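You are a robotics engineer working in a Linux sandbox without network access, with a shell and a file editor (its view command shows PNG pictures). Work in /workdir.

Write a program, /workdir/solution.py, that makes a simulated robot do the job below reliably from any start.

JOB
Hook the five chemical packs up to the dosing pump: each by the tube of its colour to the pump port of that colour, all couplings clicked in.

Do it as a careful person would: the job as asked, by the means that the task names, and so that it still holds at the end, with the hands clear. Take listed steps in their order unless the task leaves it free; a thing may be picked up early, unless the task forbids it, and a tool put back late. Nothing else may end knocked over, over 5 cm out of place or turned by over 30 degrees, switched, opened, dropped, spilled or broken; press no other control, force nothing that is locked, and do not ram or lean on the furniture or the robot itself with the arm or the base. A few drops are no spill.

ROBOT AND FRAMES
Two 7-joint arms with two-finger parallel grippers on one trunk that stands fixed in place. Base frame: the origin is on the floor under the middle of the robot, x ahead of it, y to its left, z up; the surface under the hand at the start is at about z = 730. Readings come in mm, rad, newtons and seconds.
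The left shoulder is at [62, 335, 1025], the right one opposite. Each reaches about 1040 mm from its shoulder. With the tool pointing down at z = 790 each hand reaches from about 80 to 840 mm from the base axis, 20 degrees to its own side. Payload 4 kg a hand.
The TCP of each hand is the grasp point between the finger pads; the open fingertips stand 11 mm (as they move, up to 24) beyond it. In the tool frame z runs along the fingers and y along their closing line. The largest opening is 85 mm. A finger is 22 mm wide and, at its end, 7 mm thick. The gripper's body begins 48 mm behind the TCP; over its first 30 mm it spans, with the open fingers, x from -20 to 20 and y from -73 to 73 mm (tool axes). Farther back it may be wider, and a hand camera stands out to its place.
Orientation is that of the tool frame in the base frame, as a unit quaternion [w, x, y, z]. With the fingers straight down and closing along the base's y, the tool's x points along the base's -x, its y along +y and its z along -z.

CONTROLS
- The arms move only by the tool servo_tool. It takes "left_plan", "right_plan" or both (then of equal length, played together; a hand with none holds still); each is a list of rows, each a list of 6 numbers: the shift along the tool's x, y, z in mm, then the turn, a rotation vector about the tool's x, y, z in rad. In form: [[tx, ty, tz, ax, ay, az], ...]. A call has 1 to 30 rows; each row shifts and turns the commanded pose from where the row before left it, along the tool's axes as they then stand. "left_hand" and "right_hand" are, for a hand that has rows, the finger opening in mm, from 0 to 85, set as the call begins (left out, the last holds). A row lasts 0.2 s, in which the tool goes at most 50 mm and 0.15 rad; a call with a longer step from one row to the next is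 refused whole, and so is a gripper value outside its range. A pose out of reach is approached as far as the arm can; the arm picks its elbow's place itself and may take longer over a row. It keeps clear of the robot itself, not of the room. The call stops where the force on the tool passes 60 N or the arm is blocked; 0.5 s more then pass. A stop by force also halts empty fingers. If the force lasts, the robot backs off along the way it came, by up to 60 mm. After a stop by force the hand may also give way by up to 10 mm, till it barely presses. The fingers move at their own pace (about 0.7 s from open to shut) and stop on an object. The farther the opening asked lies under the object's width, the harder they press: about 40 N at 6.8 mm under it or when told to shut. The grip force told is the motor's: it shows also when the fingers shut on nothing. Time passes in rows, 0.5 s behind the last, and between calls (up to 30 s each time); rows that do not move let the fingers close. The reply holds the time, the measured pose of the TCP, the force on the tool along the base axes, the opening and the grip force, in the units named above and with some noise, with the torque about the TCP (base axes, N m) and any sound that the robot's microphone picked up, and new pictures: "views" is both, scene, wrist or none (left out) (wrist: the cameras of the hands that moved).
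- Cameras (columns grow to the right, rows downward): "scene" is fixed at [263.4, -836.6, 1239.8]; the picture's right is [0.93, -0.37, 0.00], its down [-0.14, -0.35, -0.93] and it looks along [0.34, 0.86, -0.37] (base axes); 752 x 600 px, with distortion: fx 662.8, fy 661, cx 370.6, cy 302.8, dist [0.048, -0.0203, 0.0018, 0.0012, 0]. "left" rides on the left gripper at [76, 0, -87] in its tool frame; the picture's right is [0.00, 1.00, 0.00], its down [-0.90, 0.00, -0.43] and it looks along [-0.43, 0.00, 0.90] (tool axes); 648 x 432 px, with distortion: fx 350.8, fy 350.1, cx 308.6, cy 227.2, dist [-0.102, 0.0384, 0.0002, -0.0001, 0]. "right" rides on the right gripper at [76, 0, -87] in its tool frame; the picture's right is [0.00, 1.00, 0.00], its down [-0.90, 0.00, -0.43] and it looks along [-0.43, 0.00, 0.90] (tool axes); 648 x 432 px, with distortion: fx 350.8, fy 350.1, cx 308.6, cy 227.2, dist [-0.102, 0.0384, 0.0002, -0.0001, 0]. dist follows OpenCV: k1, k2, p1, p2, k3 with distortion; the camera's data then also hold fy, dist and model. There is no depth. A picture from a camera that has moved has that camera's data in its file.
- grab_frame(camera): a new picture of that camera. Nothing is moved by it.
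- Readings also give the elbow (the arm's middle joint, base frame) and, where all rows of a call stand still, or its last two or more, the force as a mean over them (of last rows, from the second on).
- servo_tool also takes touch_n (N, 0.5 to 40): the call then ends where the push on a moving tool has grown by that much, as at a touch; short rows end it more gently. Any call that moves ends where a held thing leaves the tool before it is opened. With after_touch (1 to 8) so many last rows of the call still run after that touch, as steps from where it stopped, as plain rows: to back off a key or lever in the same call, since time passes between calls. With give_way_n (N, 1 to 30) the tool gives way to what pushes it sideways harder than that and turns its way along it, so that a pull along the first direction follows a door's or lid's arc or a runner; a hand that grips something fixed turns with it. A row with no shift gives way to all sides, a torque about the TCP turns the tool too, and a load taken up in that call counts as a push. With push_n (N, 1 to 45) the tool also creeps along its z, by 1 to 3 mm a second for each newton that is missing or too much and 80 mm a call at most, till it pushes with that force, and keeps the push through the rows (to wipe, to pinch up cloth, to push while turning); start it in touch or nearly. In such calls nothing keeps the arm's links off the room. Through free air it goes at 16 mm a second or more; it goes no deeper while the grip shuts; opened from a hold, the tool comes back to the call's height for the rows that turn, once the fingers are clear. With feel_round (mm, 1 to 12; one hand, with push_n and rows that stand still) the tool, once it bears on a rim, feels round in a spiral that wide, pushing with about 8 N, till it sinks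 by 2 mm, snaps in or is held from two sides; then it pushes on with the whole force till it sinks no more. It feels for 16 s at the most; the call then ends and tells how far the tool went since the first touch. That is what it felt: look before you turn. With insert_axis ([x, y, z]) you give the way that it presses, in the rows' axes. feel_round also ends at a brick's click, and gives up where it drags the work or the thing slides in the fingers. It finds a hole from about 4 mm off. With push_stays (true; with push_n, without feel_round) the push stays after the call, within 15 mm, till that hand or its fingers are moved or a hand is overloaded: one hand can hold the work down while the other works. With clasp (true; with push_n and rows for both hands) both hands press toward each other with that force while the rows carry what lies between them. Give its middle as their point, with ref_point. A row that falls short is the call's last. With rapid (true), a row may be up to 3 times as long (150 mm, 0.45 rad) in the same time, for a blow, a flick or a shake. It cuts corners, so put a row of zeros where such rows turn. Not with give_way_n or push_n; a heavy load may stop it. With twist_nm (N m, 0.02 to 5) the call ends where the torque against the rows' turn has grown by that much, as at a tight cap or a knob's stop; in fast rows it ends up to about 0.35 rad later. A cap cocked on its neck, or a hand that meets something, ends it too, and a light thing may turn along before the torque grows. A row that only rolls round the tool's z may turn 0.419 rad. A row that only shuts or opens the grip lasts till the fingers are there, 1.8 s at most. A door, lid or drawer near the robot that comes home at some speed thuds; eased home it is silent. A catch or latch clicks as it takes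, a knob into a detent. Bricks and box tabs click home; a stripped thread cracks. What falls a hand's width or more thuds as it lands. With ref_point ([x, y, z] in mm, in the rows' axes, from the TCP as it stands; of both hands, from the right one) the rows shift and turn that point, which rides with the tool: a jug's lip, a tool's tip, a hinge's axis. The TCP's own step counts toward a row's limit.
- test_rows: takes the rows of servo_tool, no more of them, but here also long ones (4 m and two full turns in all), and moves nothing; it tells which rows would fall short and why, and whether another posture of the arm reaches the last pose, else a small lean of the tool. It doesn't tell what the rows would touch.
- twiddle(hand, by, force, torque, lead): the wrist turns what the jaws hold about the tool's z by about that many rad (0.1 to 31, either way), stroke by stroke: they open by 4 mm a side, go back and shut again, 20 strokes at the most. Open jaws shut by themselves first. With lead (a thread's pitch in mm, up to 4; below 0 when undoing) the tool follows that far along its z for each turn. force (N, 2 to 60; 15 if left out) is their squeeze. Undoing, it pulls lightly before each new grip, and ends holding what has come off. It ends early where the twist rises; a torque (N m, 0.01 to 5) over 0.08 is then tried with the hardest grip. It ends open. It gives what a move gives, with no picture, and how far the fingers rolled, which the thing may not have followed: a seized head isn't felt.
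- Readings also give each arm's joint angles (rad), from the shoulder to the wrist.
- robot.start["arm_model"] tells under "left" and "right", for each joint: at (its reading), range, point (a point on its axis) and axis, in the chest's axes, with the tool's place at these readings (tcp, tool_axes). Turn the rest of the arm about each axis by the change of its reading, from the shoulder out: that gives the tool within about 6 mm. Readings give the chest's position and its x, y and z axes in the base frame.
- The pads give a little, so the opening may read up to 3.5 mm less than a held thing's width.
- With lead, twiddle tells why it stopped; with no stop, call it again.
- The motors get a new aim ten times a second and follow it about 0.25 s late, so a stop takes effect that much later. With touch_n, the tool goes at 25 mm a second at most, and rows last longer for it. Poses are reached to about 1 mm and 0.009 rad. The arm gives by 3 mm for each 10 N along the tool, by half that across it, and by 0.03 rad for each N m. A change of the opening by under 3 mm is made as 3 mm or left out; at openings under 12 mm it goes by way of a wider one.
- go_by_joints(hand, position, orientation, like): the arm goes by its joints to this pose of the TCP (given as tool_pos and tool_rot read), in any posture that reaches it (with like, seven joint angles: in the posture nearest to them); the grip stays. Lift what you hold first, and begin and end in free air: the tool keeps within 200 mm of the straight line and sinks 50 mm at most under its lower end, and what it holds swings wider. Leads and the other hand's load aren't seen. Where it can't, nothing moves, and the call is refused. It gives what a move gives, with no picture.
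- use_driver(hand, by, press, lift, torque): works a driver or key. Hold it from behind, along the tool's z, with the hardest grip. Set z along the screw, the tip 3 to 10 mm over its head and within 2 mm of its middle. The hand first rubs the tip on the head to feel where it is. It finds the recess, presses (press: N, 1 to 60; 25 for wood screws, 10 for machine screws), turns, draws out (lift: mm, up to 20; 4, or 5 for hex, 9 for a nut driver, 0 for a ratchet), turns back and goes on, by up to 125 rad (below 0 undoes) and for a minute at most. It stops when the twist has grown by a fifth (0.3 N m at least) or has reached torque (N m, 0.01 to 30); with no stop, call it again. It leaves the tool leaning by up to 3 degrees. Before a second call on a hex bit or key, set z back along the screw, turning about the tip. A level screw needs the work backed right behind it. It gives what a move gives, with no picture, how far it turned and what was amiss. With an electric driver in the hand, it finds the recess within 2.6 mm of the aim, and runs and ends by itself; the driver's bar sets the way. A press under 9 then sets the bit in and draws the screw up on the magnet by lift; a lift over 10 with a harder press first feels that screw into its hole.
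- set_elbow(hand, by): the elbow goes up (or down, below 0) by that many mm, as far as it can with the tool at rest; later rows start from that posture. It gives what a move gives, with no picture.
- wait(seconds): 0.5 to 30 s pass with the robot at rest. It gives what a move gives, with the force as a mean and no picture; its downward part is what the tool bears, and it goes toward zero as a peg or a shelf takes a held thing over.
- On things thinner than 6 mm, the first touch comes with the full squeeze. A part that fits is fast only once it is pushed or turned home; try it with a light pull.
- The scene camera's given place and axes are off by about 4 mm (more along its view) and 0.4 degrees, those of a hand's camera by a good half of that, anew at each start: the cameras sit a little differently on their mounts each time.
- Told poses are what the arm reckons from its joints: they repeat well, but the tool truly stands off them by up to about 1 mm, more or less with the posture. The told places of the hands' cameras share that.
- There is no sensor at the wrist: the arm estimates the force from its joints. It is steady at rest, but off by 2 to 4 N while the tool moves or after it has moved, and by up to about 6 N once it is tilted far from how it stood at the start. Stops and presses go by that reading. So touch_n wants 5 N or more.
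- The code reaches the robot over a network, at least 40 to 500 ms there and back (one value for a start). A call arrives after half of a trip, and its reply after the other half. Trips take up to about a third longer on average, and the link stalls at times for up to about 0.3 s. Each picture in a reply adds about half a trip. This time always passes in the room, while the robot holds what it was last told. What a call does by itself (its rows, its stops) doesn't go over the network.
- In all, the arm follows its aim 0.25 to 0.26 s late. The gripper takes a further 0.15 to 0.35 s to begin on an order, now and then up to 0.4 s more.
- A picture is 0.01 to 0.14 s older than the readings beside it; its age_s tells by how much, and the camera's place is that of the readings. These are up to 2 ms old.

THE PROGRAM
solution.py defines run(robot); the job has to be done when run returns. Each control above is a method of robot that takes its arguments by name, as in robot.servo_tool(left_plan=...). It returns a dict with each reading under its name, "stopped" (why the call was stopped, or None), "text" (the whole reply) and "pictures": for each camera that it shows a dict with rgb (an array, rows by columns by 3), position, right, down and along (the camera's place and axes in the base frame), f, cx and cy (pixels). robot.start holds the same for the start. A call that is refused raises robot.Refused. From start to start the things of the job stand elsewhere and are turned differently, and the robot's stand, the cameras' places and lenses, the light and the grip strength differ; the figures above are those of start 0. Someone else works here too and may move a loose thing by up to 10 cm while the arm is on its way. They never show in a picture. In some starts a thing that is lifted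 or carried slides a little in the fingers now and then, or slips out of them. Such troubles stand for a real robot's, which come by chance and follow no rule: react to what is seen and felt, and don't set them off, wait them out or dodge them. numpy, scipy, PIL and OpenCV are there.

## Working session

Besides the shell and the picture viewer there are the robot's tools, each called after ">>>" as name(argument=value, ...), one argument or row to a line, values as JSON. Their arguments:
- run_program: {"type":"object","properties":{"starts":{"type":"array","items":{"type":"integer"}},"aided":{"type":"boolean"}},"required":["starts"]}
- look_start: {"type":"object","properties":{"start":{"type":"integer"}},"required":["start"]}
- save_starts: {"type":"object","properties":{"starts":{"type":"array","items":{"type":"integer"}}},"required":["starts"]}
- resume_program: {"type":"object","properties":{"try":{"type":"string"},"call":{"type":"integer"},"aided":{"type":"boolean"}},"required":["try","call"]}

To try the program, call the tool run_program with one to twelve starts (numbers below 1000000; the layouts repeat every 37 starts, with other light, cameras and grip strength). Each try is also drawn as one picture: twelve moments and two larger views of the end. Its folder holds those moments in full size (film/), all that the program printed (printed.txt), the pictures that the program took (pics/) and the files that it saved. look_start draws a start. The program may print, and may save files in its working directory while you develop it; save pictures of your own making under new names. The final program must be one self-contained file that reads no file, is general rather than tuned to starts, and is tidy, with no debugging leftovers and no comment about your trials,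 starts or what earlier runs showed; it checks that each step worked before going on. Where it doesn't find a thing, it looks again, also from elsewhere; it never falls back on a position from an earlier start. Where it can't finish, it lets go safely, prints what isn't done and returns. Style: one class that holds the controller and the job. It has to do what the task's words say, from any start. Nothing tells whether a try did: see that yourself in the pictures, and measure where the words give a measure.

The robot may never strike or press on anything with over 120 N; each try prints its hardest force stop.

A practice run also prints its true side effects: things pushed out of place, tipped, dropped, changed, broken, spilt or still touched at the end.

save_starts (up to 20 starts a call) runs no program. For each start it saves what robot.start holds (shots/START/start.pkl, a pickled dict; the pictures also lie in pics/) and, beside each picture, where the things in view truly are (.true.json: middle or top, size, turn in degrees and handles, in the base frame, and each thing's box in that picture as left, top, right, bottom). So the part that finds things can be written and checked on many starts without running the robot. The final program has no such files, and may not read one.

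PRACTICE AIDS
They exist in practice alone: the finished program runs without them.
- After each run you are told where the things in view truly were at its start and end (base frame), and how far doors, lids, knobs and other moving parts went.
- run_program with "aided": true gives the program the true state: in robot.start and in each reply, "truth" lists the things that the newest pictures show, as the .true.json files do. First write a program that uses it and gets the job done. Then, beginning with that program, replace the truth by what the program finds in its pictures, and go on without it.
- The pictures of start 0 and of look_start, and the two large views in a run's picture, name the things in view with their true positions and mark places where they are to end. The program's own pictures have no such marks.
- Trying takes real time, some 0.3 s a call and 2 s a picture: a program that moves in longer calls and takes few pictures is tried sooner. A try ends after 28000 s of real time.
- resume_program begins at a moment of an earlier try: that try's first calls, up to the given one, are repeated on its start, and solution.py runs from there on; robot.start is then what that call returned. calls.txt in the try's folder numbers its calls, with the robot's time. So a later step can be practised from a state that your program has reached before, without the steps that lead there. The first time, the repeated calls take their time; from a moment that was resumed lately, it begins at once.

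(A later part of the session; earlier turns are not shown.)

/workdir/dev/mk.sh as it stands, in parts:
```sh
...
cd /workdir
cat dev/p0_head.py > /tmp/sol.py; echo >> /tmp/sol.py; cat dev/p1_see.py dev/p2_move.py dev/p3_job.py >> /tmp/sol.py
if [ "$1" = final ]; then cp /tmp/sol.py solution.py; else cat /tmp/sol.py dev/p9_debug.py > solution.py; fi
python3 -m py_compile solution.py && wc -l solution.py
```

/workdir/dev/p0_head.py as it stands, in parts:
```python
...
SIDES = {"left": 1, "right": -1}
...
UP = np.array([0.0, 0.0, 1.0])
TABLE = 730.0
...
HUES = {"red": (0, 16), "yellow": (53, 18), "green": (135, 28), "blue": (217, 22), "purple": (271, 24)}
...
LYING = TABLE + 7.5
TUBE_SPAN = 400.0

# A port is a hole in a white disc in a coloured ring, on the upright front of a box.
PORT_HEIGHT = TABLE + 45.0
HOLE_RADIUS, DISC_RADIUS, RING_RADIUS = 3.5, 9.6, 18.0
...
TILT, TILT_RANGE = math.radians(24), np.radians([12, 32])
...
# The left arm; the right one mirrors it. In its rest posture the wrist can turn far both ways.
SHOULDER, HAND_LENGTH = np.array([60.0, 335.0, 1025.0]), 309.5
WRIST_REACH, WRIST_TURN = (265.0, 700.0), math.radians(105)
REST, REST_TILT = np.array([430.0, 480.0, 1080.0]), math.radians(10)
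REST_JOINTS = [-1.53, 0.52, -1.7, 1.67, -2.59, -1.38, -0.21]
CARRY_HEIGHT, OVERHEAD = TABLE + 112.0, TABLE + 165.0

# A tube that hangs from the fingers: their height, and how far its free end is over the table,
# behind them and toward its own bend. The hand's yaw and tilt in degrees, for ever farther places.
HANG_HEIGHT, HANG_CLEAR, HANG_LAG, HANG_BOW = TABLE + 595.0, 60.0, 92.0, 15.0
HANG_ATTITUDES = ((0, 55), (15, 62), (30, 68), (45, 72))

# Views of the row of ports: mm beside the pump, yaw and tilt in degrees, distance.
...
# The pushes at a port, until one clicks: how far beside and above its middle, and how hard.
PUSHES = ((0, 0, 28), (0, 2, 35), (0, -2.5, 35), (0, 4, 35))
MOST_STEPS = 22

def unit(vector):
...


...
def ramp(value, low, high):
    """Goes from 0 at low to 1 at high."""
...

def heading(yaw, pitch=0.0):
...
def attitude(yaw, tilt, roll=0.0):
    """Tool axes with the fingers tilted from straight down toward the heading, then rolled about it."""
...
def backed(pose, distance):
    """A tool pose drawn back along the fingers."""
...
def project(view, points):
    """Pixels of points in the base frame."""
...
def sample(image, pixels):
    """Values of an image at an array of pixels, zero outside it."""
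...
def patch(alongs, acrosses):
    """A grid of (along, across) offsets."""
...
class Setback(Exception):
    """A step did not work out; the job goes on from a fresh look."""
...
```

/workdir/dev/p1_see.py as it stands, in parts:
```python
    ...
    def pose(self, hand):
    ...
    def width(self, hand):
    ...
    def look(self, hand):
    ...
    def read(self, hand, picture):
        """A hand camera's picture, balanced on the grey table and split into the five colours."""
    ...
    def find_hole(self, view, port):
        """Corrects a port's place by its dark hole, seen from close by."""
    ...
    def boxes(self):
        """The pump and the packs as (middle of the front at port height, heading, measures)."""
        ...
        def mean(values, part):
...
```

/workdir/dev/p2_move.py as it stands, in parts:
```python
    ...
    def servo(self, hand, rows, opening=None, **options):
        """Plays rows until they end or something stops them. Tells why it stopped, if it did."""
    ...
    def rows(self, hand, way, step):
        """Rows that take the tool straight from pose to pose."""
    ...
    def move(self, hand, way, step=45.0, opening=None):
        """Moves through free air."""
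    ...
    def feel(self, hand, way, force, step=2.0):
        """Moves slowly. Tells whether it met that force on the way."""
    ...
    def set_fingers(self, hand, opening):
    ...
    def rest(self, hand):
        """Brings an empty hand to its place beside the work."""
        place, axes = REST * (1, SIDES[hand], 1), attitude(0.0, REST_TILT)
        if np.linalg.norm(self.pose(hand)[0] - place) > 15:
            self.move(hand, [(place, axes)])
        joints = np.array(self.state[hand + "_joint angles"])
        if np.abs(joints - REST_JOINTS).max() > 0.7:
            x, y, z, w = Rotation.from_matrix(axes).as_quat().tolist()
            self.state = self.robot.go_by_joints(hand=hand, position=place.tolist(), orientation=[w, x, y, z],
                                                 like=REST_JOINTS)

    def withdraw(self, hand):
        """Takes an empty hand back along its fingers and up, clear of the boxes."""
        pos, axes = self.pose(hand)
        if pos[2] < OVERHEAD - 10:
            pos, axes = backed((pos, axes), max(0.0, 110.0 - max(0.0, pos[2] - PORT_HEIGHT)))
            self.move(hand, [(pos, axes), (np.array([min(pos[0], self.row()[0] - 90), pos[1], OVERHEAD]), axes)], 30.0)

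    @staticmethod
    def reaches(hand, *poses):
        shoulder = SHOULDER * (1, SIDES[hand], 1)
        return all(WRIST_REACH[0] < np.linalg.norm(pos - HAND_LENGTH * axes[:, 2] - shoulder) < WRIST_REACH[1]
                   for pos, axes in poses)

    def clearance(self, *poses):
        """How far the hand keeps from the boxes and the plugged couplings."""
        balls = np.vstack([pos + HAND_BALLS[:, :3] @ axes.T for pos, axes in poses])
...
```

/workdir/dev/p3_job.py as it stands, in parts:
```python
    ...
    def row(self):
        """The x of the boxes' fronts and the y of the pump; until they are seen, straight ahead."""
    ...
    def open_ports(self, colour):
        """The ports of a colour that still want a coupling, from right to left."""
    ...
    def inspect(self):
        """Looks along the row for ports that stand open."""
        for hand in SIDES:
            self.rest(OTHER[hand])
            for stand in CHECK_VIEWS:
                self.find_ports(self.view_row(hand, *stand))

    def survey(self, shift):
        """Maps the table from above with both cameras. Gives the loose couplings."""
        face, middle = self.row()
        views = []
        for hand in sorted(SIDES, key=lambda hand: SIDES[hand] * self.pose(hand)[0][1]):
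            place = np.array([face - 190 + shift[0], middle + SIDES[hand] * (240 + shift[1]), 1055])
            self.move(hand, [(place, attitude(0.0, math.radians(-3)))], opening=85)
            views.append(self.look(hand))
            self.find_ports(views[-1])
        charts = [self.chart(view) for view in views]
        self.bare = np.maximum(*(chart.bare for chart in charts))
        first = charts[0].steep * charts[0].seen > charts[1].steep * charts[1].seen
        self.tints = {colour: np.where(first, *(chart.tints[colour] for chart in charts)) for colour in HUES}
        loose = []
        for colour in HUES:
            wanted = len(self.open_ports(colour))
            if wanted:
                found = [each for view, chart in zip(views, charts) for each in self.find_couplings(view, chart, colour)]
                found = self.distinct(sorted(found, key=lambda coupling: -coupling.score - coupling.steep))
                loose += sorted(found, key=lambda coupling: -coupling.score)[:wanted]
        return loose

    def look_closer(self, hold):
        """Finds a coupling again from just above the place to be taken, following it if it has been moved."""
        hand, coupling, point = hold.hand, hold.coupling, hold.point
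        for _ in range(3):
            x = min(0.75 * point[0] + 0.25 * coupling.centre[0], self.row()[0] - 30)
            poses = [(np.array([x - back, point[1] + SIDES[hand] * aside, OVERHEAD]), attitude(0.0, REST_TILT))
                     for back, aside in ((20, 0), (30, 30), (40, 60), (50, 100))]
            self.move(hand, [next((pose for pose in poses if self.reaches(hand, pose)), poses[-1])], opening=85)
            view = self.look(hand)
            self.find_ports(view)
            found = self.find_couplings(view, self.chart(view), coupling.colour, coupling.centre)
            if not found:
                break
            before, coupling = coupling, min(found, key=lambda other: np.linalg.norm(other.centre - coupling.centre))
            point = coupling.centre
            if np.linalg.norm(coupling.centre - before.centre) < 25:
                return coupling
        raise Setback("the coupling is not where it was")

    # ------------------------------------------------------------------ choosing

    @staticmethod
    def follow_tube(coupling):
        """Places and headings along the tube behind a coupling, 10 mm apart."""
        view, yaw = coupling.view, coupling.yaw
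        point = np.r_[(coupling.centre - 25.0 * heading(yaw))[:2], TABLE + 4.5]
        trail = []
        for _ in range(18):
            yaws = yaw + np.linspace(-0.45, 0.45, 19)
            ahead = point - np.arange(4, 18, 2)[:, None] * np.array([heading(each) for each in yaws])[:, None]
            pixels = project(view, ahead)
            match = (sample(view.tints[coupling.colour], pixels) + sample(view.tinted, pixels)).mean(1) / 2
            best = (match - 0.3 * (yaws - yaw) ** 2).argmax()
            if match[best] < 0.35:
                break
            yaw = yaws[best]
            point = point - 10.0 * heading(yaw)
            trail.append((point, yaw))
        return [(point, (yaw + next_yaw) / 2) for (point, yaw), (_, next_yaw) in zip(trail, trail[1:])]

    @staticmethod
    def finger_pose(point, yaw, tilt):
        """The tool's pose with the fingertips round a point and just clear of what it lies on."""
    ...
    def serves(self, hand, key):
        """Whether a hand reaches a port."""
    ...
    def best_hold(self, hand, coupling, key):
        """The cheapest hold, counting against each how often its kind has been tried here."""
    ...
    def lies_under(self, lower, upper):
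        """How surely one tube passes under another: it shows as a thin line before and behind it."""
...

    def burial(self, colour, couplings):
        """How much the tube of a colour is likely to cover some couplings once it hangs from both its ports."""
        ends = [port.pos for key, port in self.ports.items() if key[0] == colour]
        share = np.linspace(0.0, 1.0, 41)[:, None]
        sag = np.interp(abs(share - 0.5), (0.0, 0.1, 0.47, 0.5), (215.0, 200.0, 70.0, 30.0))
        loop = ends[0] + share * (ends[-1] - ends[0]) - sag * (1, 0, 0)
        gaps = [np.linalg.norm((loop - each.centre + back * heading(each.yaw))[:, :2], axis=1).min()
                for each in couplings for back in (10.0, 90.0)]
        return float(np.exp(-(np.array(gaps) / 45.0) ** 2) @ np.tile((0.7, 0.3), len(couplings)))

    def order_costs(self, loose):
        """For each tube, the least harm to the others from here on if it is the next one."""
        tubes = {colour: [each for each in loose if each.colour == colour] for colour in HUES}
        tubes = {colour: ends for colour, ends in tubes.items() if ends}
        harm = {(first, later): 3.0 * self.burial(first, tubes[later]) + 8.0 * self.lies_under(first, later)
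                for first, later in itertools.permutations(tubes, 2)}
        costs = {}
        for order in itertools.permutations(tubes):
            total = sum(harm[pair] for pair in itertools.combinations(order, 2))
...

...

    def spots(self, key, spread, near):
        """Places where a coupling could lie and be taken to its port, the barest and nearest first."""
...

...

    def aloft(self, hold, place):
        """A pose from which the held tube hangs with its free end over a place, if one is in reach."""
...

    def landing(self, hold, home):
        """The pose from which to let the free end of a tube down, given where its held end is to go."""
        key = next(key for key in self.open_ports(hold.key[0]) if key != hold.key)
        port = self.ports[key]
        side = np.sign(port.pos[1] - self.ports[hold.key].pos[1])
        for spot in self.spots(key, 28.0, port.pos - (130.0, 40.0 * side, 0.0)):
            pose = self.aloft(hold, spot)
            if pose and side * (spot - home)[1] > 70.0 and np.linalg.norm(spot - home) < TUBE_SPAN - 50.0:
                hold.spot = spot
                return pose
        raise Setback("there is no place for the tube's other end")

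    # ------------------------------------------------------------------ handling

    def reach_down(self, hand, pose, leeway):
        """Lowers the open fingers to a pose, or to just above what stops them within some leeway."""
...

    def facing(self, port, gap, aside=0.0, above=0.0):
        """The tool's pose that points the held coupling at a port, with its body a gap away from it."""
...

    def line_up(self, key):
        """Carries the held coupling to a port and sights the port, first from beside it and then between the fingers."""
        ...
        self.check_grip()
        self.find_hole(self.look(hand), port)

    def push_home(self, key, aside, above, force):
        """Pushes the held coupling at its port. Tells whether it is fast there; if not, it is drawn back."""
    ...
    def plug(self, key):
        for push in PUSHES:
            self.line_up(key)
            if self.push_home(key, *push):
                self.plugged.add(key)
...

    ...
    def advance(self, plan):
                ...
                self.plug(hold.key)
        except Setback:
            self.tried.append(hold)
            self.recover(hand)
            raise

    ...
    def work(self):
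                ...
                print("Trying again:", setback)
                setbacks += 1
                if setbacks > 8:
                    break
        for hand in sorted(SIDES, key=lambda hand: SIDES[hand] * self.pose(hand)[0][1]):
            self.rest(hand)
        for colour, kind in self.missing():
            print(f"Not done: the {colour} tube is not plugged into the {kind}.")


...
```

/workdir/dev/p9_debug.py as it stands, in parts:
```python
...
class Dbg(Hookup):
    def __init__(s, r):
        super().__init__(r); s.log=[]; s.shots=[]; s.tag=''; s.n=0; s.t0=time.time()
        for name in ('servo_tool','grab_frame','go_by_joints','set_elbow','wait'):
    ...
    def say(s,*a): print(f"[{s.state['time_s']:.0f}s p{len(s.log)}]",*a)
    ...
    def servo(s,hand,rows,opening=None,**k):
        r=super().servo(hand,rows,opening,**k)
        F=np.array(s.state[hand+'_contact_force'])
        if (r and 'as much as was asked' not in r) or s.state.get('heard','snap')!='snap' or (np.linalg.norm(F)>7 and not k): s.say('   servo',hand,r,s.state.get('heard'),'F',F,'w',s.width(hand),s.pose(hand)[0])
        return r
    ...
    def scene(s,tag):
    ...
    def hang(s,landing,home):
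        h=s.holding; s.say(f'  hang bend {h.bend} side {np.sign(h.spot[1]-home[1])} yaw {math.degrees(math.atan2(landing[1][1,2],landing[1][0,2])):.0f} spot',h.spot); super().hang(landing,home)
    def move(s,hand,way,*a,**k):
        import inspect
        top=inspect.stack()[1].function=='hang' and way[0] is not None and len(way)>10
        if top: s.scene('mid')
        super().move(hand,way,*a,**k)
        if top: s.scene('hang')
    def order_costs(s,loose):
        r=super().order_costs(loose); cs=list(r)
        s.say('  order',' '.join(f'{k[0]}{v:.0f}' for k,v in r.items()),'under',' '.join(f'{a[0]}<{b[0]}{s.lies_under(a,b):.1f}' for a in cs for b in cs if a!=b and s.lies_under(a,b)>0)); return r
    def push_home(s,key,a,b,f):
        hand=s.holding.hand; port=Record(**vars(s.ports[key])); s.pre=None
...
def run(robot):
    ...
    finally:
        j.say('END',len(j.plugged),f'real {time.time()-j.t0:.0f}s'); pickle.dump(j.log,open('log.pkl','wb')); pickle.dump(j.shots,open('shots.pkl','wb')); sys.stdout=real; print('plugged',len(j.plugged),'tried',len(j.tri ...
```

```bash
cd /workdir; cp dev/p3_job.py dev/p3_v2.py; python3 - <<'EOF'
import re
def sub(path, old, new, count=1):
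    s=open(path).read(); assert old in s, (path, old[:60]); open(path,'w').write(s.replace(old,new,count))
H='dev/p0_head.py'; M='dev/p2_move.py'; J='dev/p3_job.py'; S='dev/p1_see.py'
sub(H,'''SHOULDER, HAND_LENGTH = np.array([60.0, 335.0, 1025.0]), 309.5
WRIST_REACH, WRIST_TURN = (265.0, 700.0), math.radians(105)
''','''SHOULDER, UPPER_ARM, HAND_LENGTH = np.array([60.0, 335.0, 1025.0]), 421.0, 309.5
WRIST_REACH, WRIST_TURN, ELBOW_SWING = (265.0, 700.0), math.radians(105), math.radians(40)
''')
sub(H,'''# A tube that hangs from the fingers: their height, and how far its free end is over the table,
# behind them and toward its own bend. The hand's yaw and tilt in degrees, for ever farther places.
HANG_HEIGHT, HANG_CLEAR, HANG_LAG, HANG_BOW = TABLE + 595.0, 60.0, 92.0, 15.0
HANG_ATTITUDES = ((0, 55), (15, 62), (30, 68), (45, 72))
''','''# The hand's inward yaws and tilts to choose from high over the table.
HIGH_ATTITUDES = np.radians(list(itertools.product(range(0, 50, 5), range(8, 78, 2))))

# A tube that hangs from the fingers: the height at which it turns down, and how far its free
# end is over the table, behind the fingers and toward the tube's own bend.
HANG_HEIGHT, HANG_CLEAR, HANG_LAG, HANG_BOW = TABLE + 555.0, 65.0, 92.0, 15.0
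# A pull that tells of a caught tube, well before it would move a pack.
TAUT = 7.0
''')
sub(H,'''PUSHES = ((0, 0, 28), (0, 2, 35), (0, -2.5, 35), (0, 4, 35))''','''PUSHES = ((0, 0, 28), (0, 1.5, 32), (0, -2.5, 32))''')
sub(H,'MOST_STEPS = 22','MOST_STEPS = 26')

sub(M,'''        place, axes = REST * (1, SIDES[hand], 1), attitude(0.0, REST_TILT)
        if np.linalg.norm(self.pose(hand)[0] - place) > 15:
            self.move(hand, [(place, axes)])
        joints = np.array(self.state[hand + "_joint angles"])
        if np.abs(joints - REST_JOINTS).max() > 0.7:
            x, y, z, w = Rotation.from_matrix(axes).as_quat().tolist()
            self.state = self.robot.go_by_joints(hand=hand, position=place.tolist(), orientation=[w, x, y, z],
                                                 like=REST_JOINTS)
''','''        place, axes = REST * (1, SIDES[hand], 1), attitude(0.0, REST_TILT)
        if np.linalg.norm(self.pose(hand)[0] - place) > 15:
            self.servo(hand, self.rows(hand, [(place, axes)], 45.0))
        if np.abs(np.array(self.state[hand + "_joint angles"]) - REST_JOINTS).max() > 0.7:
            x, y, z, w = Rotation.from_matrix(axes).as_quat().tolist()
            try:
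                self.state = self.robot.go_by_joints(hand=hand, position=place.tolist(), orientation=[w, x, y, z],
                                                     like=REST_JOINTS)
            except self.robot.Refused as refusal:
                print("The arm keeps its posture:", refusal)

    def rest_both(self):
        for hand in sorted(SIDES, key=lambda hand: -SIDES[hand] * self.pose(hand)[0][1]):
            self.rest(hand)

    def swing_elbow(self, hand):
        """Swings the elbow out to where the joints have room both ways."""
        line = unit(self.wrist(hand, self.pose(hand)))
        elbow = np.array(self.state[hand + "_elbow"]) * (1, SIDES[hand], 1) - SHOULDER
        radius = np.linalg.norm(np.cross(line, elbow))
        rise = (elbow @ line) * line[2] + radius * math.hypot(*line[:2]) * math.cos(ELBOW_SWING) - elbow[2]
        if abs(rise) > 15.0:
            self.state = self.robot.set_elbow(hand=hand, by=float(rise))
''')
sub(M,'''    @staticmethod
    def reaches(hand, *poses):
        shoulder = SHOULDER * (1, SIDES[hand], 1)
        return all(WRIST_REACH[0] < np.linalg.norm(pos - HAND_LENGTH * axes[:, 2] - shoulder) < WRIST_REACH[1]
                   for pos, axes in poses)
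''','''    @staticmethod
    def wrist(hand, pose):
        """The way from the shoulder to the wrist, as if of the left arm."""
        return (pose[0] - HAND_LENGTH * pose[1][:, 2]) * (1, SIDES[hand], 1) - SHOULDER

    def reaches(self, hand, *poses):
        return all(WRIST_REACH[0] < np.linalg.norm(self.wrist(hand, pose)) < WRIST_REACH[1] for pose in poses)

    def poised(self, hand, place, lead=(0.0, 0.0, 0.0)):
        """A pose high over the table in which the arm is not stretched out and the upper arm not upright.

        The lead goes from the place to the fingers, in the tool frame.
        """
        def strain(choice):
            x, y, z = self.wrist(hand, choice[0])
            return (2.0 * max(0.0, math.hypot(x, y, z) - 660.0) + max(0.0, 360.0 - math.hypot(x, y, max(0.0, z - UPPER_ARM)))
                    + 20.0 * choice[1] + 17.0 * abs(choice[2] - TILT))

        choices = [(attitude(-SIDES[hand] * yaw, tilt), yaw, tilt) for yaw, tilt in HIGH_ATTITUDES]
        return min((((place + axes @ lead, axes), yaw, tilt) for axes, yaw, tilt in choices), key=strain)[0]
''')
EOF
python3 - <<'EOF'
import time,sys
sys.path.insert(0,'/workdir')
from solution import *
t=time.time()
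for i in range(350): attitude(0.1,0.2)
print(time.time()-t)
EOF
```

```text
0.008704900741577148
```

```bash
cd /workdir; grep -c "hole False" runs/017*/trace.txt | tr '\n' ' '; python3 - <<'EOF'
def sub(path, old, new, count=1):
    s=open(path).read(); assert old in s, (path, old[:60]); open(path,'w').write(s.replace(old,new,count))
def block(path, start, end, new):
    s=open(path).read(); i=s.index(start); k=s.index(end,i); open(path,'w').write(s[:i]+new+s[k:])
H='dev/p0_head.py'; M='dev/p2_move.py'; J='dev/p3_job.py'; S='dev/p1_see.py'; D='dev/p9_debug.py'
sub(M,'key=lambda hand: -SIDES[hand] * self.pose','key=lambda hand: SIDES[hand] * self.pose')
sub(J,'''poses[-1])], opening=85)
            view = self.look(hand)''','''poses[-1])], opening=85)
            self.swing_elbow(hand)
            view = self.look(hand)''')
block(J,'    def burial(','    def spots(','''    def burial(self, colour, coupling):
        """How likely the tube of a colour is to cover a coupling once it hangs from both its ports."""
        ends = [port.pos for key, port in self.ports.items() if key[0] == colour]
        share = np.linspace(0.0, 1.0, 41)[:, None]
        sag = np.interp(abs(share - 0.5), (0.0, 0.1, 0.47, 0.5), (215.0, 200.0, 70.0, 30.0))
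        loop = ends[0] + share * (ends[-1] - ends[0]) - sag * (1, 0, 0)
        gaps = [np.linalg.norm((loop - coupling.centre + back * heading(coupling.yaw))[:, :2], axis=1).min()
                for back in (5.0, 90.0)]
        return np.exp(-(np.array(gaps) / 45.0) ** 2) @ (0.7, 0.25)

    def order_costs(self, loose):
        """For each tube, the least trouble from here on if it is the next one. Worst is a tube with no free end."""
        tubes = {colour: [each for each in loose if each.colour == colour] for colour in HUES}
        tubes = {colour: ends for colour, ends in tubes.items() if ends}
        pairs = list(itertools.permutations(tubes, 2))
        under = {pair: self.lies_under(*pair) for pair in pairs}
        spared = {(first, later): np.array([1.0 - self.burial(first, end) for end in tubes[later]]) for first, later in pairs}
        costs = {}
        for order in itertools.permutations(tubes):
            total = 8.0 * sum(under[pair] for pair in itertools.combinations(order, 2))
            for index, later in enumerate(order):
                free = np.array([1.0 - end.hindrance for end in tubes[later]])
                covered = 1.0 - math.prod((spared[first, later] for first in order[:index]), start=free)
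                total += 5.0 * covered.sum() + 20.0 * covered.prod()
            costs[order[0]] = min(total, costs.get(order[0], np.inf))
        return costs

    def choose(self, loose):
        """The next hold: on a free coupling, sparing the other tubes, and with its own tube's bend."""
        choices = []
        for coupling in loose:
            keys = self.open_ports(coupling.colour)
            mates = [other for other in loose if other.colour == coupling.colour and other is not coupling]
            leftmost = any((coupling.centre - mate.centre) @ heading(coupling.yaw + np.pi / 2) > 0 for mate in mates)
            twist = {key: 1.0 * (bool(mates) and key != keys[leftmost]) for key in keys}
            coupling.hindrance = 0.7
            for hand in SIDES:
                key = min(keys, key=lambda key: twist[key] + 3.0 * (not self.serves(hand, key)))
                hold = self.best_hold(hand, coupling, key)
                if hold:
                    hold.bend = (-1.0 if leftmost else 1.0) * bool(mates)
                    coupling.hindrance = min(coupling.hindrance, 0.7 * ramp(hold.cost, 1.0, 4.5))
                    cost = hold.cost + twist[key] + sum(1.5 for old in self.tried[-4:] if old.coupling.colour == key[0])
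                    choices.append((cost - 0.001 * SIDES[hand] * (self.ports[key].pos[1] + coupling.centre[1]), hold))
        if not choices:
            raise Setback("no loose coupling is in sight and in reach")
        order = self.order_costs(loose)
        begin = {colour: (8.0 + cost - min(order.values())) * (len(self.open_ports(colour)) > 1)
                 for colour, cost in order.items()}
        return min(choices, key=lambda choice: choice[0] + begin[choice[1].key[0]])[1]

''')
block(J,'    def aloft(','    # ------------------------------------------------------------------ handling','''    def landing(self, hold, home):
        """The pose from which to let the free end of a tube down, given where its held end is to go."""
        key = next(key for key in self.open_ports(hold.key[0]) if key != hold.key)
        port = self.ports[key]
        side = np.sign(port.pos[1] - self.ports[hold.key].pos[1])
        lead = np.array([HANG_LAG, -HANG_BOW * hold.bend, 0.0]) @ attitude(0.0, hold.tilt)
        for spot in self.spots(key, 28.0, port.pos - (130.0, 40.0 * side, 0.0)):
            if side * (spot - home)[1] > 70.0 and np.linalg.norm(spot - home) < TUBE_SPAN - 50.0:
                pose = self.poised(hold.hand, np.r_[spot[:2], HANG_HEIGHT - hold.length], lead)
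                if self.reaches(hold.hand, (pose[0] + 25.0 * UP, pose[1])):
                    hold.spot = spot
                    return pose
        raise Setback("there is no place for the tube's other end")

''')
block(J,'''        view = self.look(hand)
        between =''','    def facing(','''        if self.crowded():
            self.tow([backed((pos, axes), 25.0)])
            if self.crowded():
                self.put_down()
                raise Setback("another tube is between the fingers")

    def crowded(self):
        """Whether another tube shows between the shut fingers."""
        hold = self.holding
        view = self.look(hold.hand)
        between = patch(range(-10, 15, 2), (-0.4 * hold.width, 0, 0.4 * hold.width)) @ view.tool.T[:2]
        pixels = project(view, view.tcp + between + 19.0 * view.tool[:, 2])
        return sample(view.tinted - view.tints[hold.key[0]], pixels).mean() > 0.15

    def check_grip(self):
        hold = self.holding
        if not -3.5 < self.width(hold.hand) - hold.width < 1.5:
            raise Setback("the fingers do not hold what they should")

    def tow(self, way):
        """Moves what the hand holds, gently. If its tube pulls taut, it is put down there and then."""
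        hand = self.holding.hand
        if self.feel(hand, way, TAUT, 10.0):
            self.put_down()
            raise Setback("the tube was caught or slipped")
        if np.linalg.norm(self.pose(hand)[0] - way[-1][0]) > 15:
            raise Setback("the arm fell short")
        self.check_grip()

    def lift(self):
        """The way up from the table or a port to the lane in front of the boxes."""
        hold = self.holding
        pos, axes = self.pose(hold.hand)
        way = []
        if hold.kind == "tube" and pos[2] < PORT_HEIGHT:
            pos = pos + 15.0 * UP + 40.0 * unit((hold.point - hold.coupling.centre) * (1, 1, 0))
            way.append((pos, axes))
        return way + [(self.in_lane(pos, max(pos[2], CARRY_HEIGHT)), axes)]

    def in_lane(self, pos, height):
        return np.array([min(pos[0], self.row()[0] - 100.0, self.ports[self.holding.key].pos[0] - 100.0), pos[1], height])

    def hang(self, landing, home):
        """Lifts a loose tube clear of the others, lets its free end down and lays it in a bow toward a place."""
        hold = self.holding
        hand, way = hold.hand, self.lift()
        foot = way[-1][0]
        top = np.array([max(foot[0], self.row()[0] - 130.0), foot[1], HANG_HEIGHT - hold.length])
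        way += [self.poised(hand, foot + share * (top - foot)) for share in (0.25, 0.5, 0.75, 1.0)]
        way += [self.poised(hand, (top + landing[0]) / 2), landing]
        if self.plugged:
            self.tow(way)
        else:
            self.move(hand, way, 20.0)
        self.move(hand, [landing] * 10)
        self.check_grip()
        start, end = landing[0] - HANG_CLEAR * UP, self.in_lane(home, CARRY_HEIGHT)
        bow = [start + (end - start) * (share, share ** 2, share) - (400.0 * share * (1 - share), 0.0, 0.0)
               for share in np.arange(8) / 8]
        self.move(hand, [self.poised(hand, pos) for pos in bow] + [(end, attitude(0.0, hold.tilt))], 18.0)
        self.check_grip()

    def carry(self, goal):
        """Lifts what the hand holds and brings it over the other tubes to a pose."""
        hold, way = self.holding, self.lift()
        start = way[-1][0]
        end = self.in_lane(goal[0], start[2])
        arc = (start + end) / 2 + min(120.0, 0.5 * abs(end[1] - start[1])) * UP, attitude(0.0, hold.tilt)
        if abs(end[1] - start[1]) > 100.0 and self.reaches(hold.hand, arc):
            way.append(arc)
        self.tow(way + [(end, goal[1]), goal])

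    def lay_down(self, pose):
        hand = self.holding.hand
        self.carry(backed(pose, 35.0))
        self.feel(hand, [pose], 6.0, 4.0)
        self.let_go()

    def put_down(self):
        """Lowers what the hand holds where it is, which eases any pull on the tube, and lets go."""
        hold = self.holding
        pos, axes = self.pose(hold.hand)
        if pos[2] > CARRY_HEIGHT + 10.0:
            self.servo(hold.hand, self.rows(hold.hand, [(self.in_lane(pos, CARRY_HEIGHT), attitude(0.0, hold.tilt))], 25.0))
            pos, axes = self.pose(hold.hand)
        if self.width(hold.hand) > 2.0:
            self.feel(hold.hand, [(np.r_[pos[:2], TABLE + 30.0], axes)], 6.0, 5.0)
            hold.coupling.centre = pos * (1, 1, 0) + axes @ hold.centre * (1, 1, 0) + LYING * UP
        self.let_go()

    def let_go(self):
        """Opens the fingers a little, and wider once they are clear of the neighbours."""
        hold, self.holding = self.holding, None
        self.set_fingers(hold.hand, max(hold.width, self.width(hold.hand)) + 11.0)
        self.move(hold.hand, [backed(self.pose(hold.hand), 26.0)], 15.0)
        self.set_fingers(hold.hand, 48.0)
        self.withdraw(hold.hand)

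''')
sub(J,'''        self.find_hole(self.look(hand), port)
''','''        return self.find_hole(self.look(hand), port)
''')
sub(J,'''            self.line_up(key)
            if self.push_home(key, *push):''','''            if self.line_up(key) and self.push_home(key, *push):''')
sub(J,'''            except Setback:
                self.feel(hand, [(self.pose(hand)[0] * (1, 1, 0) + (TABLE + 30.0) * UP, attitude(0.0, hold.tilt))], 6.0, 5.0)
''','''            except Setback:
                if self.holding:
                    self.put_down()
''')
sub(J,'''        for hand in SIDES:
            self.rest(hand)
        for hand in SIDES:
            self.calibrate''','''        self.rest_both()
        for hand in SIDES:
            self.calibrate''')
sub(J,'''                setbacks += 1
                if setbacks > 8:
                    break
        for hand in sorted(SIDES, key=lambda hand: SIDES[hand] * self.pose(hand)[0][1]):
            self.rest(hand)
''','''                self.rest_both()
                setbacks += 1
                if setbacks > 8:
                    break
        self.rest_both()
''')
sub(S,'''            raise Setback("the coupling is not where it was")
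        return closer
''','''            raise Setback("the coupling is not where it was")
        closer.pitch -= PITCH_BIAS
        if LEVEL[0] < closer.pitch < LEVEL[1]:
            closer.pitch = 0.0
        return closer
''')
sub(H,'''TUBE_SPAN = 400.0
''','''TUBE_SPAN = 400.0
# The shaded underside makes a coupling seem to point up by this much; within these bounds it counts as level.
PITCH_BIAS, LEVEL = math.radians(1.7), np.radians([-1.5, 4.0])
''')
block(D,"    def move(s,hand,way","    def order_costs","""    def move(s,hand,way,*a,**k):
        top=len(way)==10 and way[0] is way[1]
        try: super().move(hand,way,*a,**k)
        except Setback:
            s.say('   SHORT',hand,way[-1][0],s.pose(hand)[0],np.array(s.state[hand+'_joint angles']),[l for l in s.state['text'].split('\\n') if 'short' in l]); raise
        if top: s.scene('hang')
    def put_down(s):
        s.scene('caught'); super().put_down()
""")
sub(D,"""{math.degrees(math.atan2(landing[1][1,2],landing[1][0,2])):.0f} spot'""","""{math.degrees(math.atan2(landing[1][1,2],landing[1][0,2])):.0f} tilt {math.degrees(math.acos(-landing[1][2,2])):.0f} spot'""")
sub(D,"""        F=np.array(s.state[hand+'_contact_force'])
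""","""        F=np.array(s.state[hand+'_contact_force']); s.js.append((s.state['time_s'],hand,s.state[hand+'_joint angles'],s.pose(hand)[0],F))
""")
sub(D,"s.tag=''","s.js=[]; s.tag=''")
sub(D,"pickle.dump(j.shots,open('shots.pkl','wb'));","pickle.dump(j.shots,open('shots.pkl','wb')); pickle.dump(j.js,open('js.pkl','wb'));")
EOF
dev/mk.sh; for s in 0 1 3 4 6 7 8 9; do python3 dev/t3.py 017_start$s "[10]" 2>&1 | sed 's/np.float64//g' | tail -2; done
```

```text
runs/017_start0/trace.txt:0 runs/017_start1/trace.txt:0 runs/017_start3/trace.txt:0 runs/017_start4/trace.txt:0 runs/017_start6/trace.txt:0 runs/017_start7/trace.txt:0 runs/017_start8/trace.txt:0 runs/017_start9/trace.txt:0 1190 solution.py
[73s p0]   order r55 y64 g62 b75 p55 under y<p1.6 g<r1.1 b<r1.5 p<y1.2
{'red': (54.82), 'yellow': (63.6), 'green': (62.39), 'blue': (74.56), 'purple': (54.83)} left ('red', 'pack') tilted [684.   43.6 737.8] 0.1 1.7s 0.9s
[74s p0]   order r50 y37 g50 b32 p33 under g<b2.0 b<g0.7
{'red': (50.4), 'yellow': (37.31), 'green': (50.04), 'blue': (32.29), 'purple': (33.49)} left ('blue', 'pump') tilted [551.9 161.9 737.6] 0.0 1.5s 0.6s
[75s p0]   order r41 y38 g42 b34 p31 under 
{'red': (40.64), 'yellow': (37.99), 'green': (41.77), 'blue': (34.06), 'purple': (30.66)} right ('purple', 'pack') tilted [ 583.7 -180.7  737.5] 0.1 1.7s 0.5s
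[80s p0]   order r52 y56 g58 b63 p56 under r<b2.0 y<p0.2 b<r1.7
{'red': (52.42), 'yellow': (55.6), 'green': (57.97), 'blue': (62.98), 'purple': (56.23)} left ('red', 'pack') tilted [650.4 -95.5 737.7] 0.0 2.4s 0.7s
[74s p0]   order r32 y42 g53 b50 p36 under g<b1.4 b<g1.3
{'red': (31.74), 'yellow': (42.38), 'green': (52.94), 'blue': (49.88), 'purple': (36.12)} left ('red', 'pack') tilted [594.8  43.7 737.6] 0.0 2.2s 0.5s
[70s p0]   order r24 y24 g31 b29 p31 under 
{'red': (24.28), 'yellow': (23.61), 'green': (30.97), 'blue': (29.34), 'purple': (31.05)} right ('yellow', 'pump') tilted [ 551.5 -306.7  737.6] 0.2 1.6s 0.4s
[77s p0]   order r69 y72 g70 b74 p61 under y<p1.8 g<b0.3 b<g1.7 p<y0.1
{'red': (68.63), 'yellow': (71.68), 'green': (70.1), 'blue': (73.66), 'purple': (61.3)} right ('purple', 'pack') tilted [512.7 -74.5 737.5] 0.0 2.1s 0.8s
[83s p0]   order r52 y40 g52 b50 p44 under r<p2.0
{'red': (52.46), 'yellow': (40.43), 'green': (51.91), 'blue': (49.82), 'purple': (44.38)} right ('yellow', 'pump') tilted [ 601.6 -334.9  738.2] 0.5 1.8s 0.5s
```

>>> run_program(
  starts=[1,8,9,10,11,12,13,14],
  aided=true,
)

```text
start 1: the program ran to its end; ended at 895 s after 360 calls; force stops 0; side effects: none; picture: runs/019_start1/film.png
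truly, at the start (base frame, mm): red tube middle [470.0, 79.0, 733.0]; red coupling middle [615.0, 47.0, 737.0], turned 65.0 degrees; red coupling middle [588.0, -11.0, 737.0], turned 65.0 degrees; yellow tube middle [474.0, -289.0, 733.0]; yellow coupling middle [622.0, -305.0, 737.0], turned 72.0 degrees; yellow coupling middle [601.0, -366.0, 737.0], turned 72.0 degrees; green tube middle [426.0, 243.0, 733.0]; green coupling middle [562.0, 302.0, 737.0], turned 101.0 degrees; green coupling middle [572.0, 248.0, 737.0], turned 104.0 degrees; blue tube middle [421.0, 210.0, 739.0]; blue coupling middle [552.0, 164.0, 738.0], turned -103.0 degrees; blue coupling middle [539.0, 124.0, 737.0], turned -129.0 degrees; purple tube middle [486.0, -160.0, 733.0]; purple coupling middle [623.0, -101.0, 737.0], turned 101.0 degrees; purple coupling middle [635.0, -164.0, 737.0], turned 101.0 degrees; delimer pack middle [738.0, 167.0, 810.0], turned -92.0 degrees
truly, at the end (base frame, mm): red tube middle [552.0, 205.0, 751.0]; red coupling middle [674.0, 360.0, 775.0], turned 91.0 degrees; red coupling middle [675.0, 50.0, 775.0], turned 89.0 degrees; yellow tube middle [568.0, 105.0, 761.0]; yellow coupling middle [674.0, -50.0, 775.0], turned 87.0 degrees; yellow coupling middle [674.0, 264.0, 775.0], turned 91.0 degrees; green tube middle [553.0, 6.0, 752.0]; green coupling middle [674.0, 164.0, 775.0], turned 92.0 degrees; green coupling middle [675.0, -150.0, 775.0], turned 88.0 degrees; blue tube middle [574.0, -137.0, 754.0]; blue coupling middle [674.0, -2.0, 774.0], turned -86.0 degrees; blue coupling middle [674.0, -269.0, 774.0], turned -92.0 degrees; purple tube middle [544.0, -238.0, 751.0]; purple coupling middle [675.0, -101.0, 775.0], turned 92.0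 degrees; purple coupling middle [674.0, -368.0, 775.0], turned 91.0 degrees; thumb nut middle [479.0, 542.0, 750.0], turned 90.0 degrees
truly, parts that move: waffle iron lid turns from 0 (shut) to 100 (open) degrees: 100 at the start, 100 to 100 on the way, 100 at the end
plugged 10 tried 0 real 1758s

start 8: the program ran to its end; ended at 886 s after 371 calls; force stops 0; side effects: none; picture: runs/019_start8/film.png
truly, at the start (base frame, mm): red tube middle [405.0, 128.0, 733.0]; red coupling middle [553.0, 124.0, 737.0], turned 76.0 degrees; red coupling middle [538.0, 62.0, 737.0], turned 76.0 degrees; yellow tube middle [314.0, -136.0, 733.0]; yellow coupling middle [445.0, -65.0, 737.0], turned 106.0 degrees; yellow coupling middle [462.0, -127.0, 737.0], turned 106.0 degrees; green tube middle [362.0, 383.0, 735.0]; green coupling middle [503.0, 405.0, 737.0], turned 91.0 degrees; green coupling middle [508.0, 382.0, 738.0], turned 94.0 degrees; blue tube middle [384.0, 314.0, 733.0]; blue coupling middle [513.0, 244.0, 737.0], turned 48.0 degrees; blue coupling middle [481.0, 206.0, 737.0], turned 56.0 degrees; purple tube middle [380.0, -34.0, 734.0]; purple coupling middle [528.0, -13.0, 737.0], turned 79.0 degrees; purple coupling middle [515.0, -76.0, 737.0], turned 79.0 degrees; dosing pump middle [674.0, 42.0, 815.0], turned -90.0 degrees
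truly, at the end (base frame, mm): red tube middle [503.0, 302.0, 750.0]; red coupling middle [624.0, 463.0, 775.0], turned 93.0 degrees; red coupling middle [625.0, 146.0, 775.0], turned 89.0 degrees; yellow tube middle [504.0, 200.0, 753.0]; yellow coupling middle [625.0, 365.0, 775.0], turned 90.0 degrees; yellow coupling middle [624.0, 46.0, 775.0], turned 88.0 degrees; green tube middle [500.0, 95.0, 752.0]; green coupling middle [622.0, 252.0, 775.0], turned 96.0 degrees; green coupling middle [625.0, -54.0, 775.0], turned 88.0 degrees; blue tube middle [495.0, -36.0, 750.0]; blue coupling middle [624.0, 95.0, 775.0], turned 92.0 degrees; blue coupling middle [625.0, -169.0, 775.0], turned 89.0 degrees; purple tube middle [492.0, -143.0, 752.0]; purple coupling middle [624.0, -6.0, 775.0], turned 93.0 degrees; purple coupling middle [624.0, -264.0, 775.0], turned 86.0 degrees; thumb nut middle [429.0, 642.0, 750.0], turned 90.0 degrees
truly, parts that move: waffle iron lid turns from 0 (shut) to 100 (open) degrees: 100 at the start, 100 to 100 on the way, 100 at the end; dough press lever turns from 0 (shut) to 66 (open) degrees: -0 at the start, -0 to -0 on the way, -0 at the end
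plugged 10 tried 1 real 1752s

start 9: the program ran to its end; ended at 1077 s after 445 calls; force stops 0; side effects: none; picture: runs/019_start9/film.png
truly, at the start (base frame, mm): red tube middle [440.0, -8.0, 734.0]; red coupling middle [587.0, 16.0, 737.0], turned 90.0 degrees; red coupling middle [583.0, -35.0, 737.0], turned 92.0 degrees; yellow tube middle [469.0, -271.0, 733.0]; yellow coupling middle [618.0, -273.0, 737.0], turned 77.0 degrees; yellow coupling middle [603.0, -335.0, 737.0], turned 77.0 degrees; green tube middle [487.0, 339.0, 733.0]; green coupling middle [634.0, 323.0, 737.0], turned 71.0 degrees; green coupling middle [614.0, 262.0, 737.0], turned 71.0 degrees; blue tube middle [481.0, 175.0, 733.0]; blue coupling middle [621.0, 126.0, 737.0], turned 58.0 degrees; blue coupling middle [588.0, 71.0, 737.0], turned 58.0 degrees; purple tube middle [414.0, -74.0, 735.0]; purple coupling middle [537.0, -130.0, 738.0], turned 50.0 degrees; purple coupling middle [543.0, -155.0, 737.0], turned 65.0 degrees; rinse aid pack middle [742.0, -270.0, 810.0], turned -90.0 degrees
truly, at the end (base frame, mm): red tube middle [552.0, 209.0, 753.0]; red coupling middle [673.0, 369.0, 774.0], turned 94.0 degrees; red coupling middle [675.0, 49.0, 775.0], turned 90.0 degrees; yellow tube middle [553.0, 107.0, 750.0]; yellow coupling middle [675.0, 264.0, 775.0], turned 92.0 degrees; yellow coupling middle [674.0, -51.0, 775.0], turned 87.0 degrees; green tube middle [550.0, 1.0, 752.0]; green coupling middle [672.0, 155.0, 775.0], turned 95.0 degrees; green coupling middle [674.0, -151.0, 775.0], turned 87.0 degrees; blue tube middle [545.0, -135.0, 756.0]; blue coupling middle [675.0, -2.0, 775.0], turned 91.0 degrees; blue coupling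 middle [675.0, -270.0, 775.0], turned 89.0 degrees; purple tube middle [544.0, -235.0, 750.0]; purple coupling middle [675.0, -102.0, 775.0], turned 92.0 degrees; purple coupling middle [675.0, -365.0, 775.0], turned 89.0 degrees; rinse jet middle [395.0, 530.0, 746.0], turned 90.0 degrees
truly, parts that move: waffle iron lid turns from 0 (shut) to 100 (open) degrees: 100 at the start, 100 to 100 on the way, 100 at the end
plugged 10 tried 3 real 1987s

start 10: the program ran to its end; ended at 884 s after 358 calls; force stops 0; side effects: none; picture: runs/019_start10/film.png
truly, at the start (base frame, mm): red tube middle [498.0, 16.0, 733.0]; red coupling middle [647.0, 18.0, 737.0], turned 79.0 degrees; red coupling middle [634.0, -44.0, 737.0], turned 79.0 degrees; yellow tube middle [463.0, -292.0, 735.0]; yellow coupling middle [606.0, -310.0, 737.0], turned 73.0 degrees; yellow coupling middle [599.0, -353.0, 737.0], turned 74.0 degrees; green tube middle [442.0, 161.0, 735.0]; green coupling middle [552.0, 258.0, 737.0], turned 124.0 degrees; green coupling middle [562.0, 238.0, 738.0], turned 131.0 degrees; blue tube middle [487.0, 119.0, 733.0]; blue coupling middle [631.0, 155.0, 737.0], turned 92.0 degrees; blue coupling middle [632.0, 90.0, 737.0], turned 92.0 degrees; purple tube middle [528.0, -231.0, 735.0]; purple coupling middle [667.0, -175.0, 737.0], turned 99.0 degrees; purple coupling middle [676.0, -239.0, 737.0], turned 99.0 degrees; rinse aid pack middle [792.0, -320.0, 810.0], turned -90.0 degrees
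truly, at the end (base frame, mm): red tube middle [603.0, 161.0, 751.0]; red coupling middle [721.0, 320.0, 775.0], turned 87.0 degrees; red coupling middle [725.0, 1.0, 775.0], turned 89.0 degrees; yellow tube middle [602.0, 60.0, 753.0]; yellow coupling middle [725.0, 215.0, 775.0], turned 91.0 degrees; yellow coupling middle [725.0, -99.0, 775.0], turned 88.0 degrees; green tube middle [603.0, -40.0, 755.0]; green coupling middle [725.0, 120.0, 775.0], turned 91.0 degrees; green coupling middle [725.0, -199.0, 775.0], turned 90.0 degrees; blue tube middle [596.0, -185.0, 750.0]; blue coupling middle [725.0, -50.0, 775.0], turned 91.0 degrees; blue coupling middle [725.0, -319.0, 775.0], turned 89.0 degrees; purple tube middle [595.0, -284.0, 751.0]; purple coupling middle [725.0, -150.0, 775.0], turned 92.0 degrees; purple coupling middle [725.0, -415.0, 775.0], turned 90.0 degrees; nozzle board middle [484.0, 530.0, 740.0], turned -90.0 degrees
truly, parts that move: waffle iron lid turns from 0 (shut) to 100 (open) degrees: 100 at the start, 100 to 100 on the way, 100 at the end
plugged 10 tried 1 real 1517s

start 11: the program ran to its end; ended at 976 s after 414 calls; force stops 0; side effects: none; picture: runs/019_start11/film.png
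truly, at the start (base frame, mm): red tube middle [432.0, -35.0, 734.0]; red coupling middle [574.0, -14.0, 737.0], turned 89.0 degrees; red coupling middle [573.0, -78.0, 737.0], turned 89.0 degrees; yellow tube middle [368.0, -206.0, 733.0]; yellow coupling middle [515.0, -228.0, 737.0], turned 69.0 degrees; yellow coupling middle [492.0, -288.0, 737.0], turned 69.0 degrees; green tube middle [375.0, 179.0, 736.0]; green coupling middle [480.0, 283.0, 738.0], turned 122.0 degrees; green coupling middle [515.0, 229.0, 739.0], turned 122.0 degrees; blue tube middle [396.0, 179.0, 736.0]; blue coupling middle [532.0, 121.0, 737.0], turned 56.0 degrees; blue coupling middle [489.0, 61.0, 738.0], turned 49.0 degrees; purple tube middle [365.0, -60.0, 733.0]; purple coupling middle [513.0, -68.0, 737.0], turned 74.0 degrees; purple coupling middle [496.0, -130.0, 737.0], turned 74.0 degrees; delimer pack middle [681.0, 167.0, 810.0], turned -91.0 degrees
truly, at the end (base frame, mm): red tube middle [500.0, 209.0, 748.0]; red coupling middle [624.0, 362.0, 774.0], turned 91.0 degrees; red coupling middle [624.0, 56.0, 775.0], turned 87.0 degrees; yellow tube middle [502.0, 107.0, 755.0]; yellow coupling middle [624.0, 265.0, 775.0], turned 91.0 degrees; yellow coupling middle [624.0, -45.0, 775.0], turned 89.0 degrees; green tube middle [503.0, 8.0, 747.0]; green coupling middle [624.0, 165.0, 775.0], turned 93.0 degrees; green coupling middle [624.0, -145.0, 775.0], turned 87.0 degrees; blue tube middle [515.0, -133.0, 755.0]; blue coupling middle [624.0, 3.0, 774.0], turned -87.0 degrees; blue coupling middle [624.0, -268.0, 775.0], turned -94.0 degrees; purple tube middle [496.0, -233.0, 752.0]; purple coupling middle [625.0, -95.0, 775.0], turned 89.0 degrees;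 purple coupling middle [624.0, -365.0, 774.0], turned 91.0 degrees; thumb nut middle [429.0, 542.0, 750.0], turned 90.0 degrees
truly, parts that move: waffle iron lid turns from 0 (shut) to 100 (open) degrees: 100 at the start, 100 to 100 on the way, 100 at the end
plugged 10 tried 0 real 1919s

start 12: the program ran to its end; ended at 1672 s after 694 calls; force stops 0; side effects: none; picture: runs/019_start12/film.png
truly, at the start (base frame, mm): red tube middle [511.0, 71.0, 737.0]; red coupling middle [642.0, 4.0, 737.0], turned 52.0 degrees; red coupling middle [616.0, -29.0, 738.0], turned 58.0 degrees; yellow tube middle [412.0, -211.0, 733.0]; yellow coupling middle [560.0, -209.0, 737.0], turned 78.0 degrees; yellow coupling middle [547.0, -272.0, 737.0], turned 78.0 degrees; green tube middle [438.0, 144.0, 736.0]; green coupling middle [540.0, 257.0, 737.0], turned 124.0 degrees; green coupling middle [599.0, 145.0, 742.0], turned 100.0 degrees; blue tube middle [520.0, 134.0, 735.0]; blue coupling middle [672.0, 127.0, 737.0], turned 83.0 degrees; blue coupling middle [652.0, 91.0, 737.0], turned 82.0 degrees; purple tube middle [507.0, -104.0, 733.0]; purple coupling middle [655.0, -119.0, 737.0], turned 72.0 degrees; purple coupling middle [635.0, -180.0, 737.0], turned 72.0 degrees
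truly, at the end (base frame, mm): red tube middle [603.0, 200.0, 751.0]; red coupling middle [724.0, 359.0, 775.0], turned 92.0 degrees; red coupling middle [724.0, 39.0, 774.0], turned 87.0 degrees; yellow tube middle [604.0, 102.0, 754.0]; yellow coupling middle [725.0, 265.0, 775.0], turned 91.0 degrees; yellow coupling middle [723.0, -61.0, 775.0], turned 87.0 degrees; green tube middle [558.0, -42.0, 757.0]; green coupling middle [724.0, -162.0, 774.0], turned -90.0 degrees; green coupling middle [536.0, 97.0, 744.0], turned 32.0 degrees; blue tube middle [593.0, -136.0, 753.0]; blue coupling middle [724.0, -12.0, 774.0], turned 92.0 degrees; blue coupling middle [724.0, -269.0, 775.0], turned 87.0 degrees; purple tube middle [594.0, -244.0, 750.0]; purple coupling middle [724.0, -112.0, 774.0], turned 92.0 degrees; purple coupling middle [724.0, -376.0, 774.0], turned 89.0 degrees
truly, parts that move: waffle iron lid turns from 0 (shut) to 100 (open) degrees: 100 at the start, 100 to 100 on the way, 100 at the end; dough press lever turns from 0 (shut) to 66 (open) degrees: -0 at the start, -0 to -0 on the way, -0 at the end
plugged 9 tried 15 real 3399s

start 13: the program ran to its end; ended at 1156 s after 480 calls; force stops 0; side effects: none; picture: runs/019_start13/film.png
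truly, at the start (base frame, mm): red tube middle [400.0, -53.0, 733.0]; red coupling middle [547.0, -32.0, 737.0], turned 86.0 degrees; red coupling middle [542.0, -95.0, 737.0], turned 86.0 degrees; yellow tube middle [410.0, -386.0, 733.0]; yellow coupling middle [550.0, -337.0, 737.0], turned 97.0 degrees; yellow coupling middle [558.0, -400.0, 737.0], turned 97.0 degrees; green tube middle [436.0, 215.0, 735.0]; green coupling middle [556.0, 304.0, 737.0], turned 114.0 degrees; green coupling middle [582.0, 243.0, 738.0], turned 113.0 degrees; blue tube middle [421.0, 185.0, 737.0]; blue coupling middle [559.0, 128.0, 737.0], turned 59.0 degrees; blue coupling middle [521.0, 76.0, 738.0], turned 50.0 degrees; purple tube middle [416.0, -218.0, 733.0]; purple coupling middle [564.0, -207.0, 737.0], turned 82.0 degrees; purple coupling middle [555.0, -271.0, 737.0], turned 82.0 degrees; delimer pack middle [692.0, 120.0, 810.0], turned -90.0 degrees
truly, at the end (base frame, mm): red tube middle [511.0, 141.0, 753.0]; red coupling middle [624.0, 317.0, 775.0], turned 94.0 degrees; red coupling middle [624.0, 8.0, 774.0], turned 90.0 degrees; yellow tube middle [502.0, 72.0, 749.0]; yellow coupling middle [624.0, 215.0, 775.0], turned 92.0 degrees; yellow coupling middle [624.0, -91.0, 774.0], turned 87.0 degrees; green tube middle [518.0, -35.0, 761.0]; green coupling middle [624.0, 119.0, 775.0], turned -87.0 degrees; green coupling middle [625.0, -192.0, 775.0], turned -90.0 degrees; blue tube middle [496.0, -172.0, 750.0]; blue coupling middle [625.0, -42.0, 775.0], turned 91.0 degrees; blue coupling middle [624.0, -314.0, 775.0], turned 87.0 degrees; purple tube middle [495.0, -281.0, 749.0]; purple coupling middle [624.0, -143.0, 774.0], turned 94.0 degrees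; purple coupling middle [625.0, -414.0, 774.0], turned 88.0 degrees; hub spacer middle [506.0, 485.0, 750.0], turned -90.0 degrees
truly, parts that move: waffle iron lid turns from 0 (shut) to 100 (open) degrees: 100 at the start, 100 to 100 on the way, 100 at the end
plugged 10 tried 3 real 2382s

start 14: the program ran to its end; ended at 865 s after 382 calls; force stops 0; side effects: none; picture: runs/019_start14/film.png
truly, at the start (base frame, mm): red tube middle [433.0, -57.0, 734.0]; red coupling middle [578.0, -27.0, 737.0], turned 92.0 degrees; red coupling middle [578.0, -84.0, 737.0], turned 91.0 degrees; yellow tube middle [387.0, -324.0, 733.0]; yellow coupling middle [523.0, -264.0, 737.0], turned 101.0 degrees; yellow coupling middle [535.0, -327.0, 737.0], turned 101.0 degrees; green tube middle [389.0, 274.0, 733.0]; green coupling middle [536.0, 264.0, 737.0], turned 74.0 degrees; green coupling middle [519.0, 203.0, 737.0], turned 74.0 degrees; blue tube middle [437.0, 133.0, 733.0]; blue coupling middle [583.0, 159.0, 737.0], turned 87.0 degrees; blue coupling middle [580.0, 95.0, 737.0], turned 87.0 degrees; purple tube middle [407.0, -120.0, 735.0]; purple coupling middle [550.0, -147.0, 738.0], turned 71.0 degrees; purple coupling middle [536.0, -193.0, 737.0], turned 70.0 degrees; delimer pack middle [742.0, 120.0, 810.0], turned -90.0 degrees
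truly, at the end (base frame, mm): red tube middle [554.0, 160.0, 753.0]; red coupling middle [675.0, 1.0, 775.0], turned 89.0 degrees; red coupling middle [674.0, 310.0, 775.0], turned -90.0 degrees; yellow tube middle [551.0, 59.0, 758.0]; yellow coupling middle [674.0, 215.0, 775.0], turned 91.0 degrees; yellow coupling middle [674.0, -99.0, 775.0], turned 87.0 degrees; green tube middle [553.0, -41.0, 749.0]; green coupling middle [674.0, 118.0, 775.0], turned 94.0 degrees; green coupling middle [674.0, -199.0, 775.0], turned 86.0 degrees; blue tube middle [546.0, -184.0, 752.0]; blue coupling middle [675.0, -50.0, 775.0], turned 91.0 degrees; blue coupling middle [675.0, -319.0, 775.0], turned 89.0 degrees; purple tube middle [544.0, -286.0, 750.0]; purple coupling middle [674.0, -151.0, 775.0], turned 93.0 degrees; purple coupling middle [674.0, -414.0, 775.0], turned 88.0 degrees; thumb nut middle [479.0, 492.0, 750.0], turned 90.0 degrees
truly, parts that move: waffle iron lid turns from 0 (shut) to 100 (open) degrees: 100 at the start, 100 to 100 on the way, 100 at the end
plugged 10 tried 1 real 1725s
```

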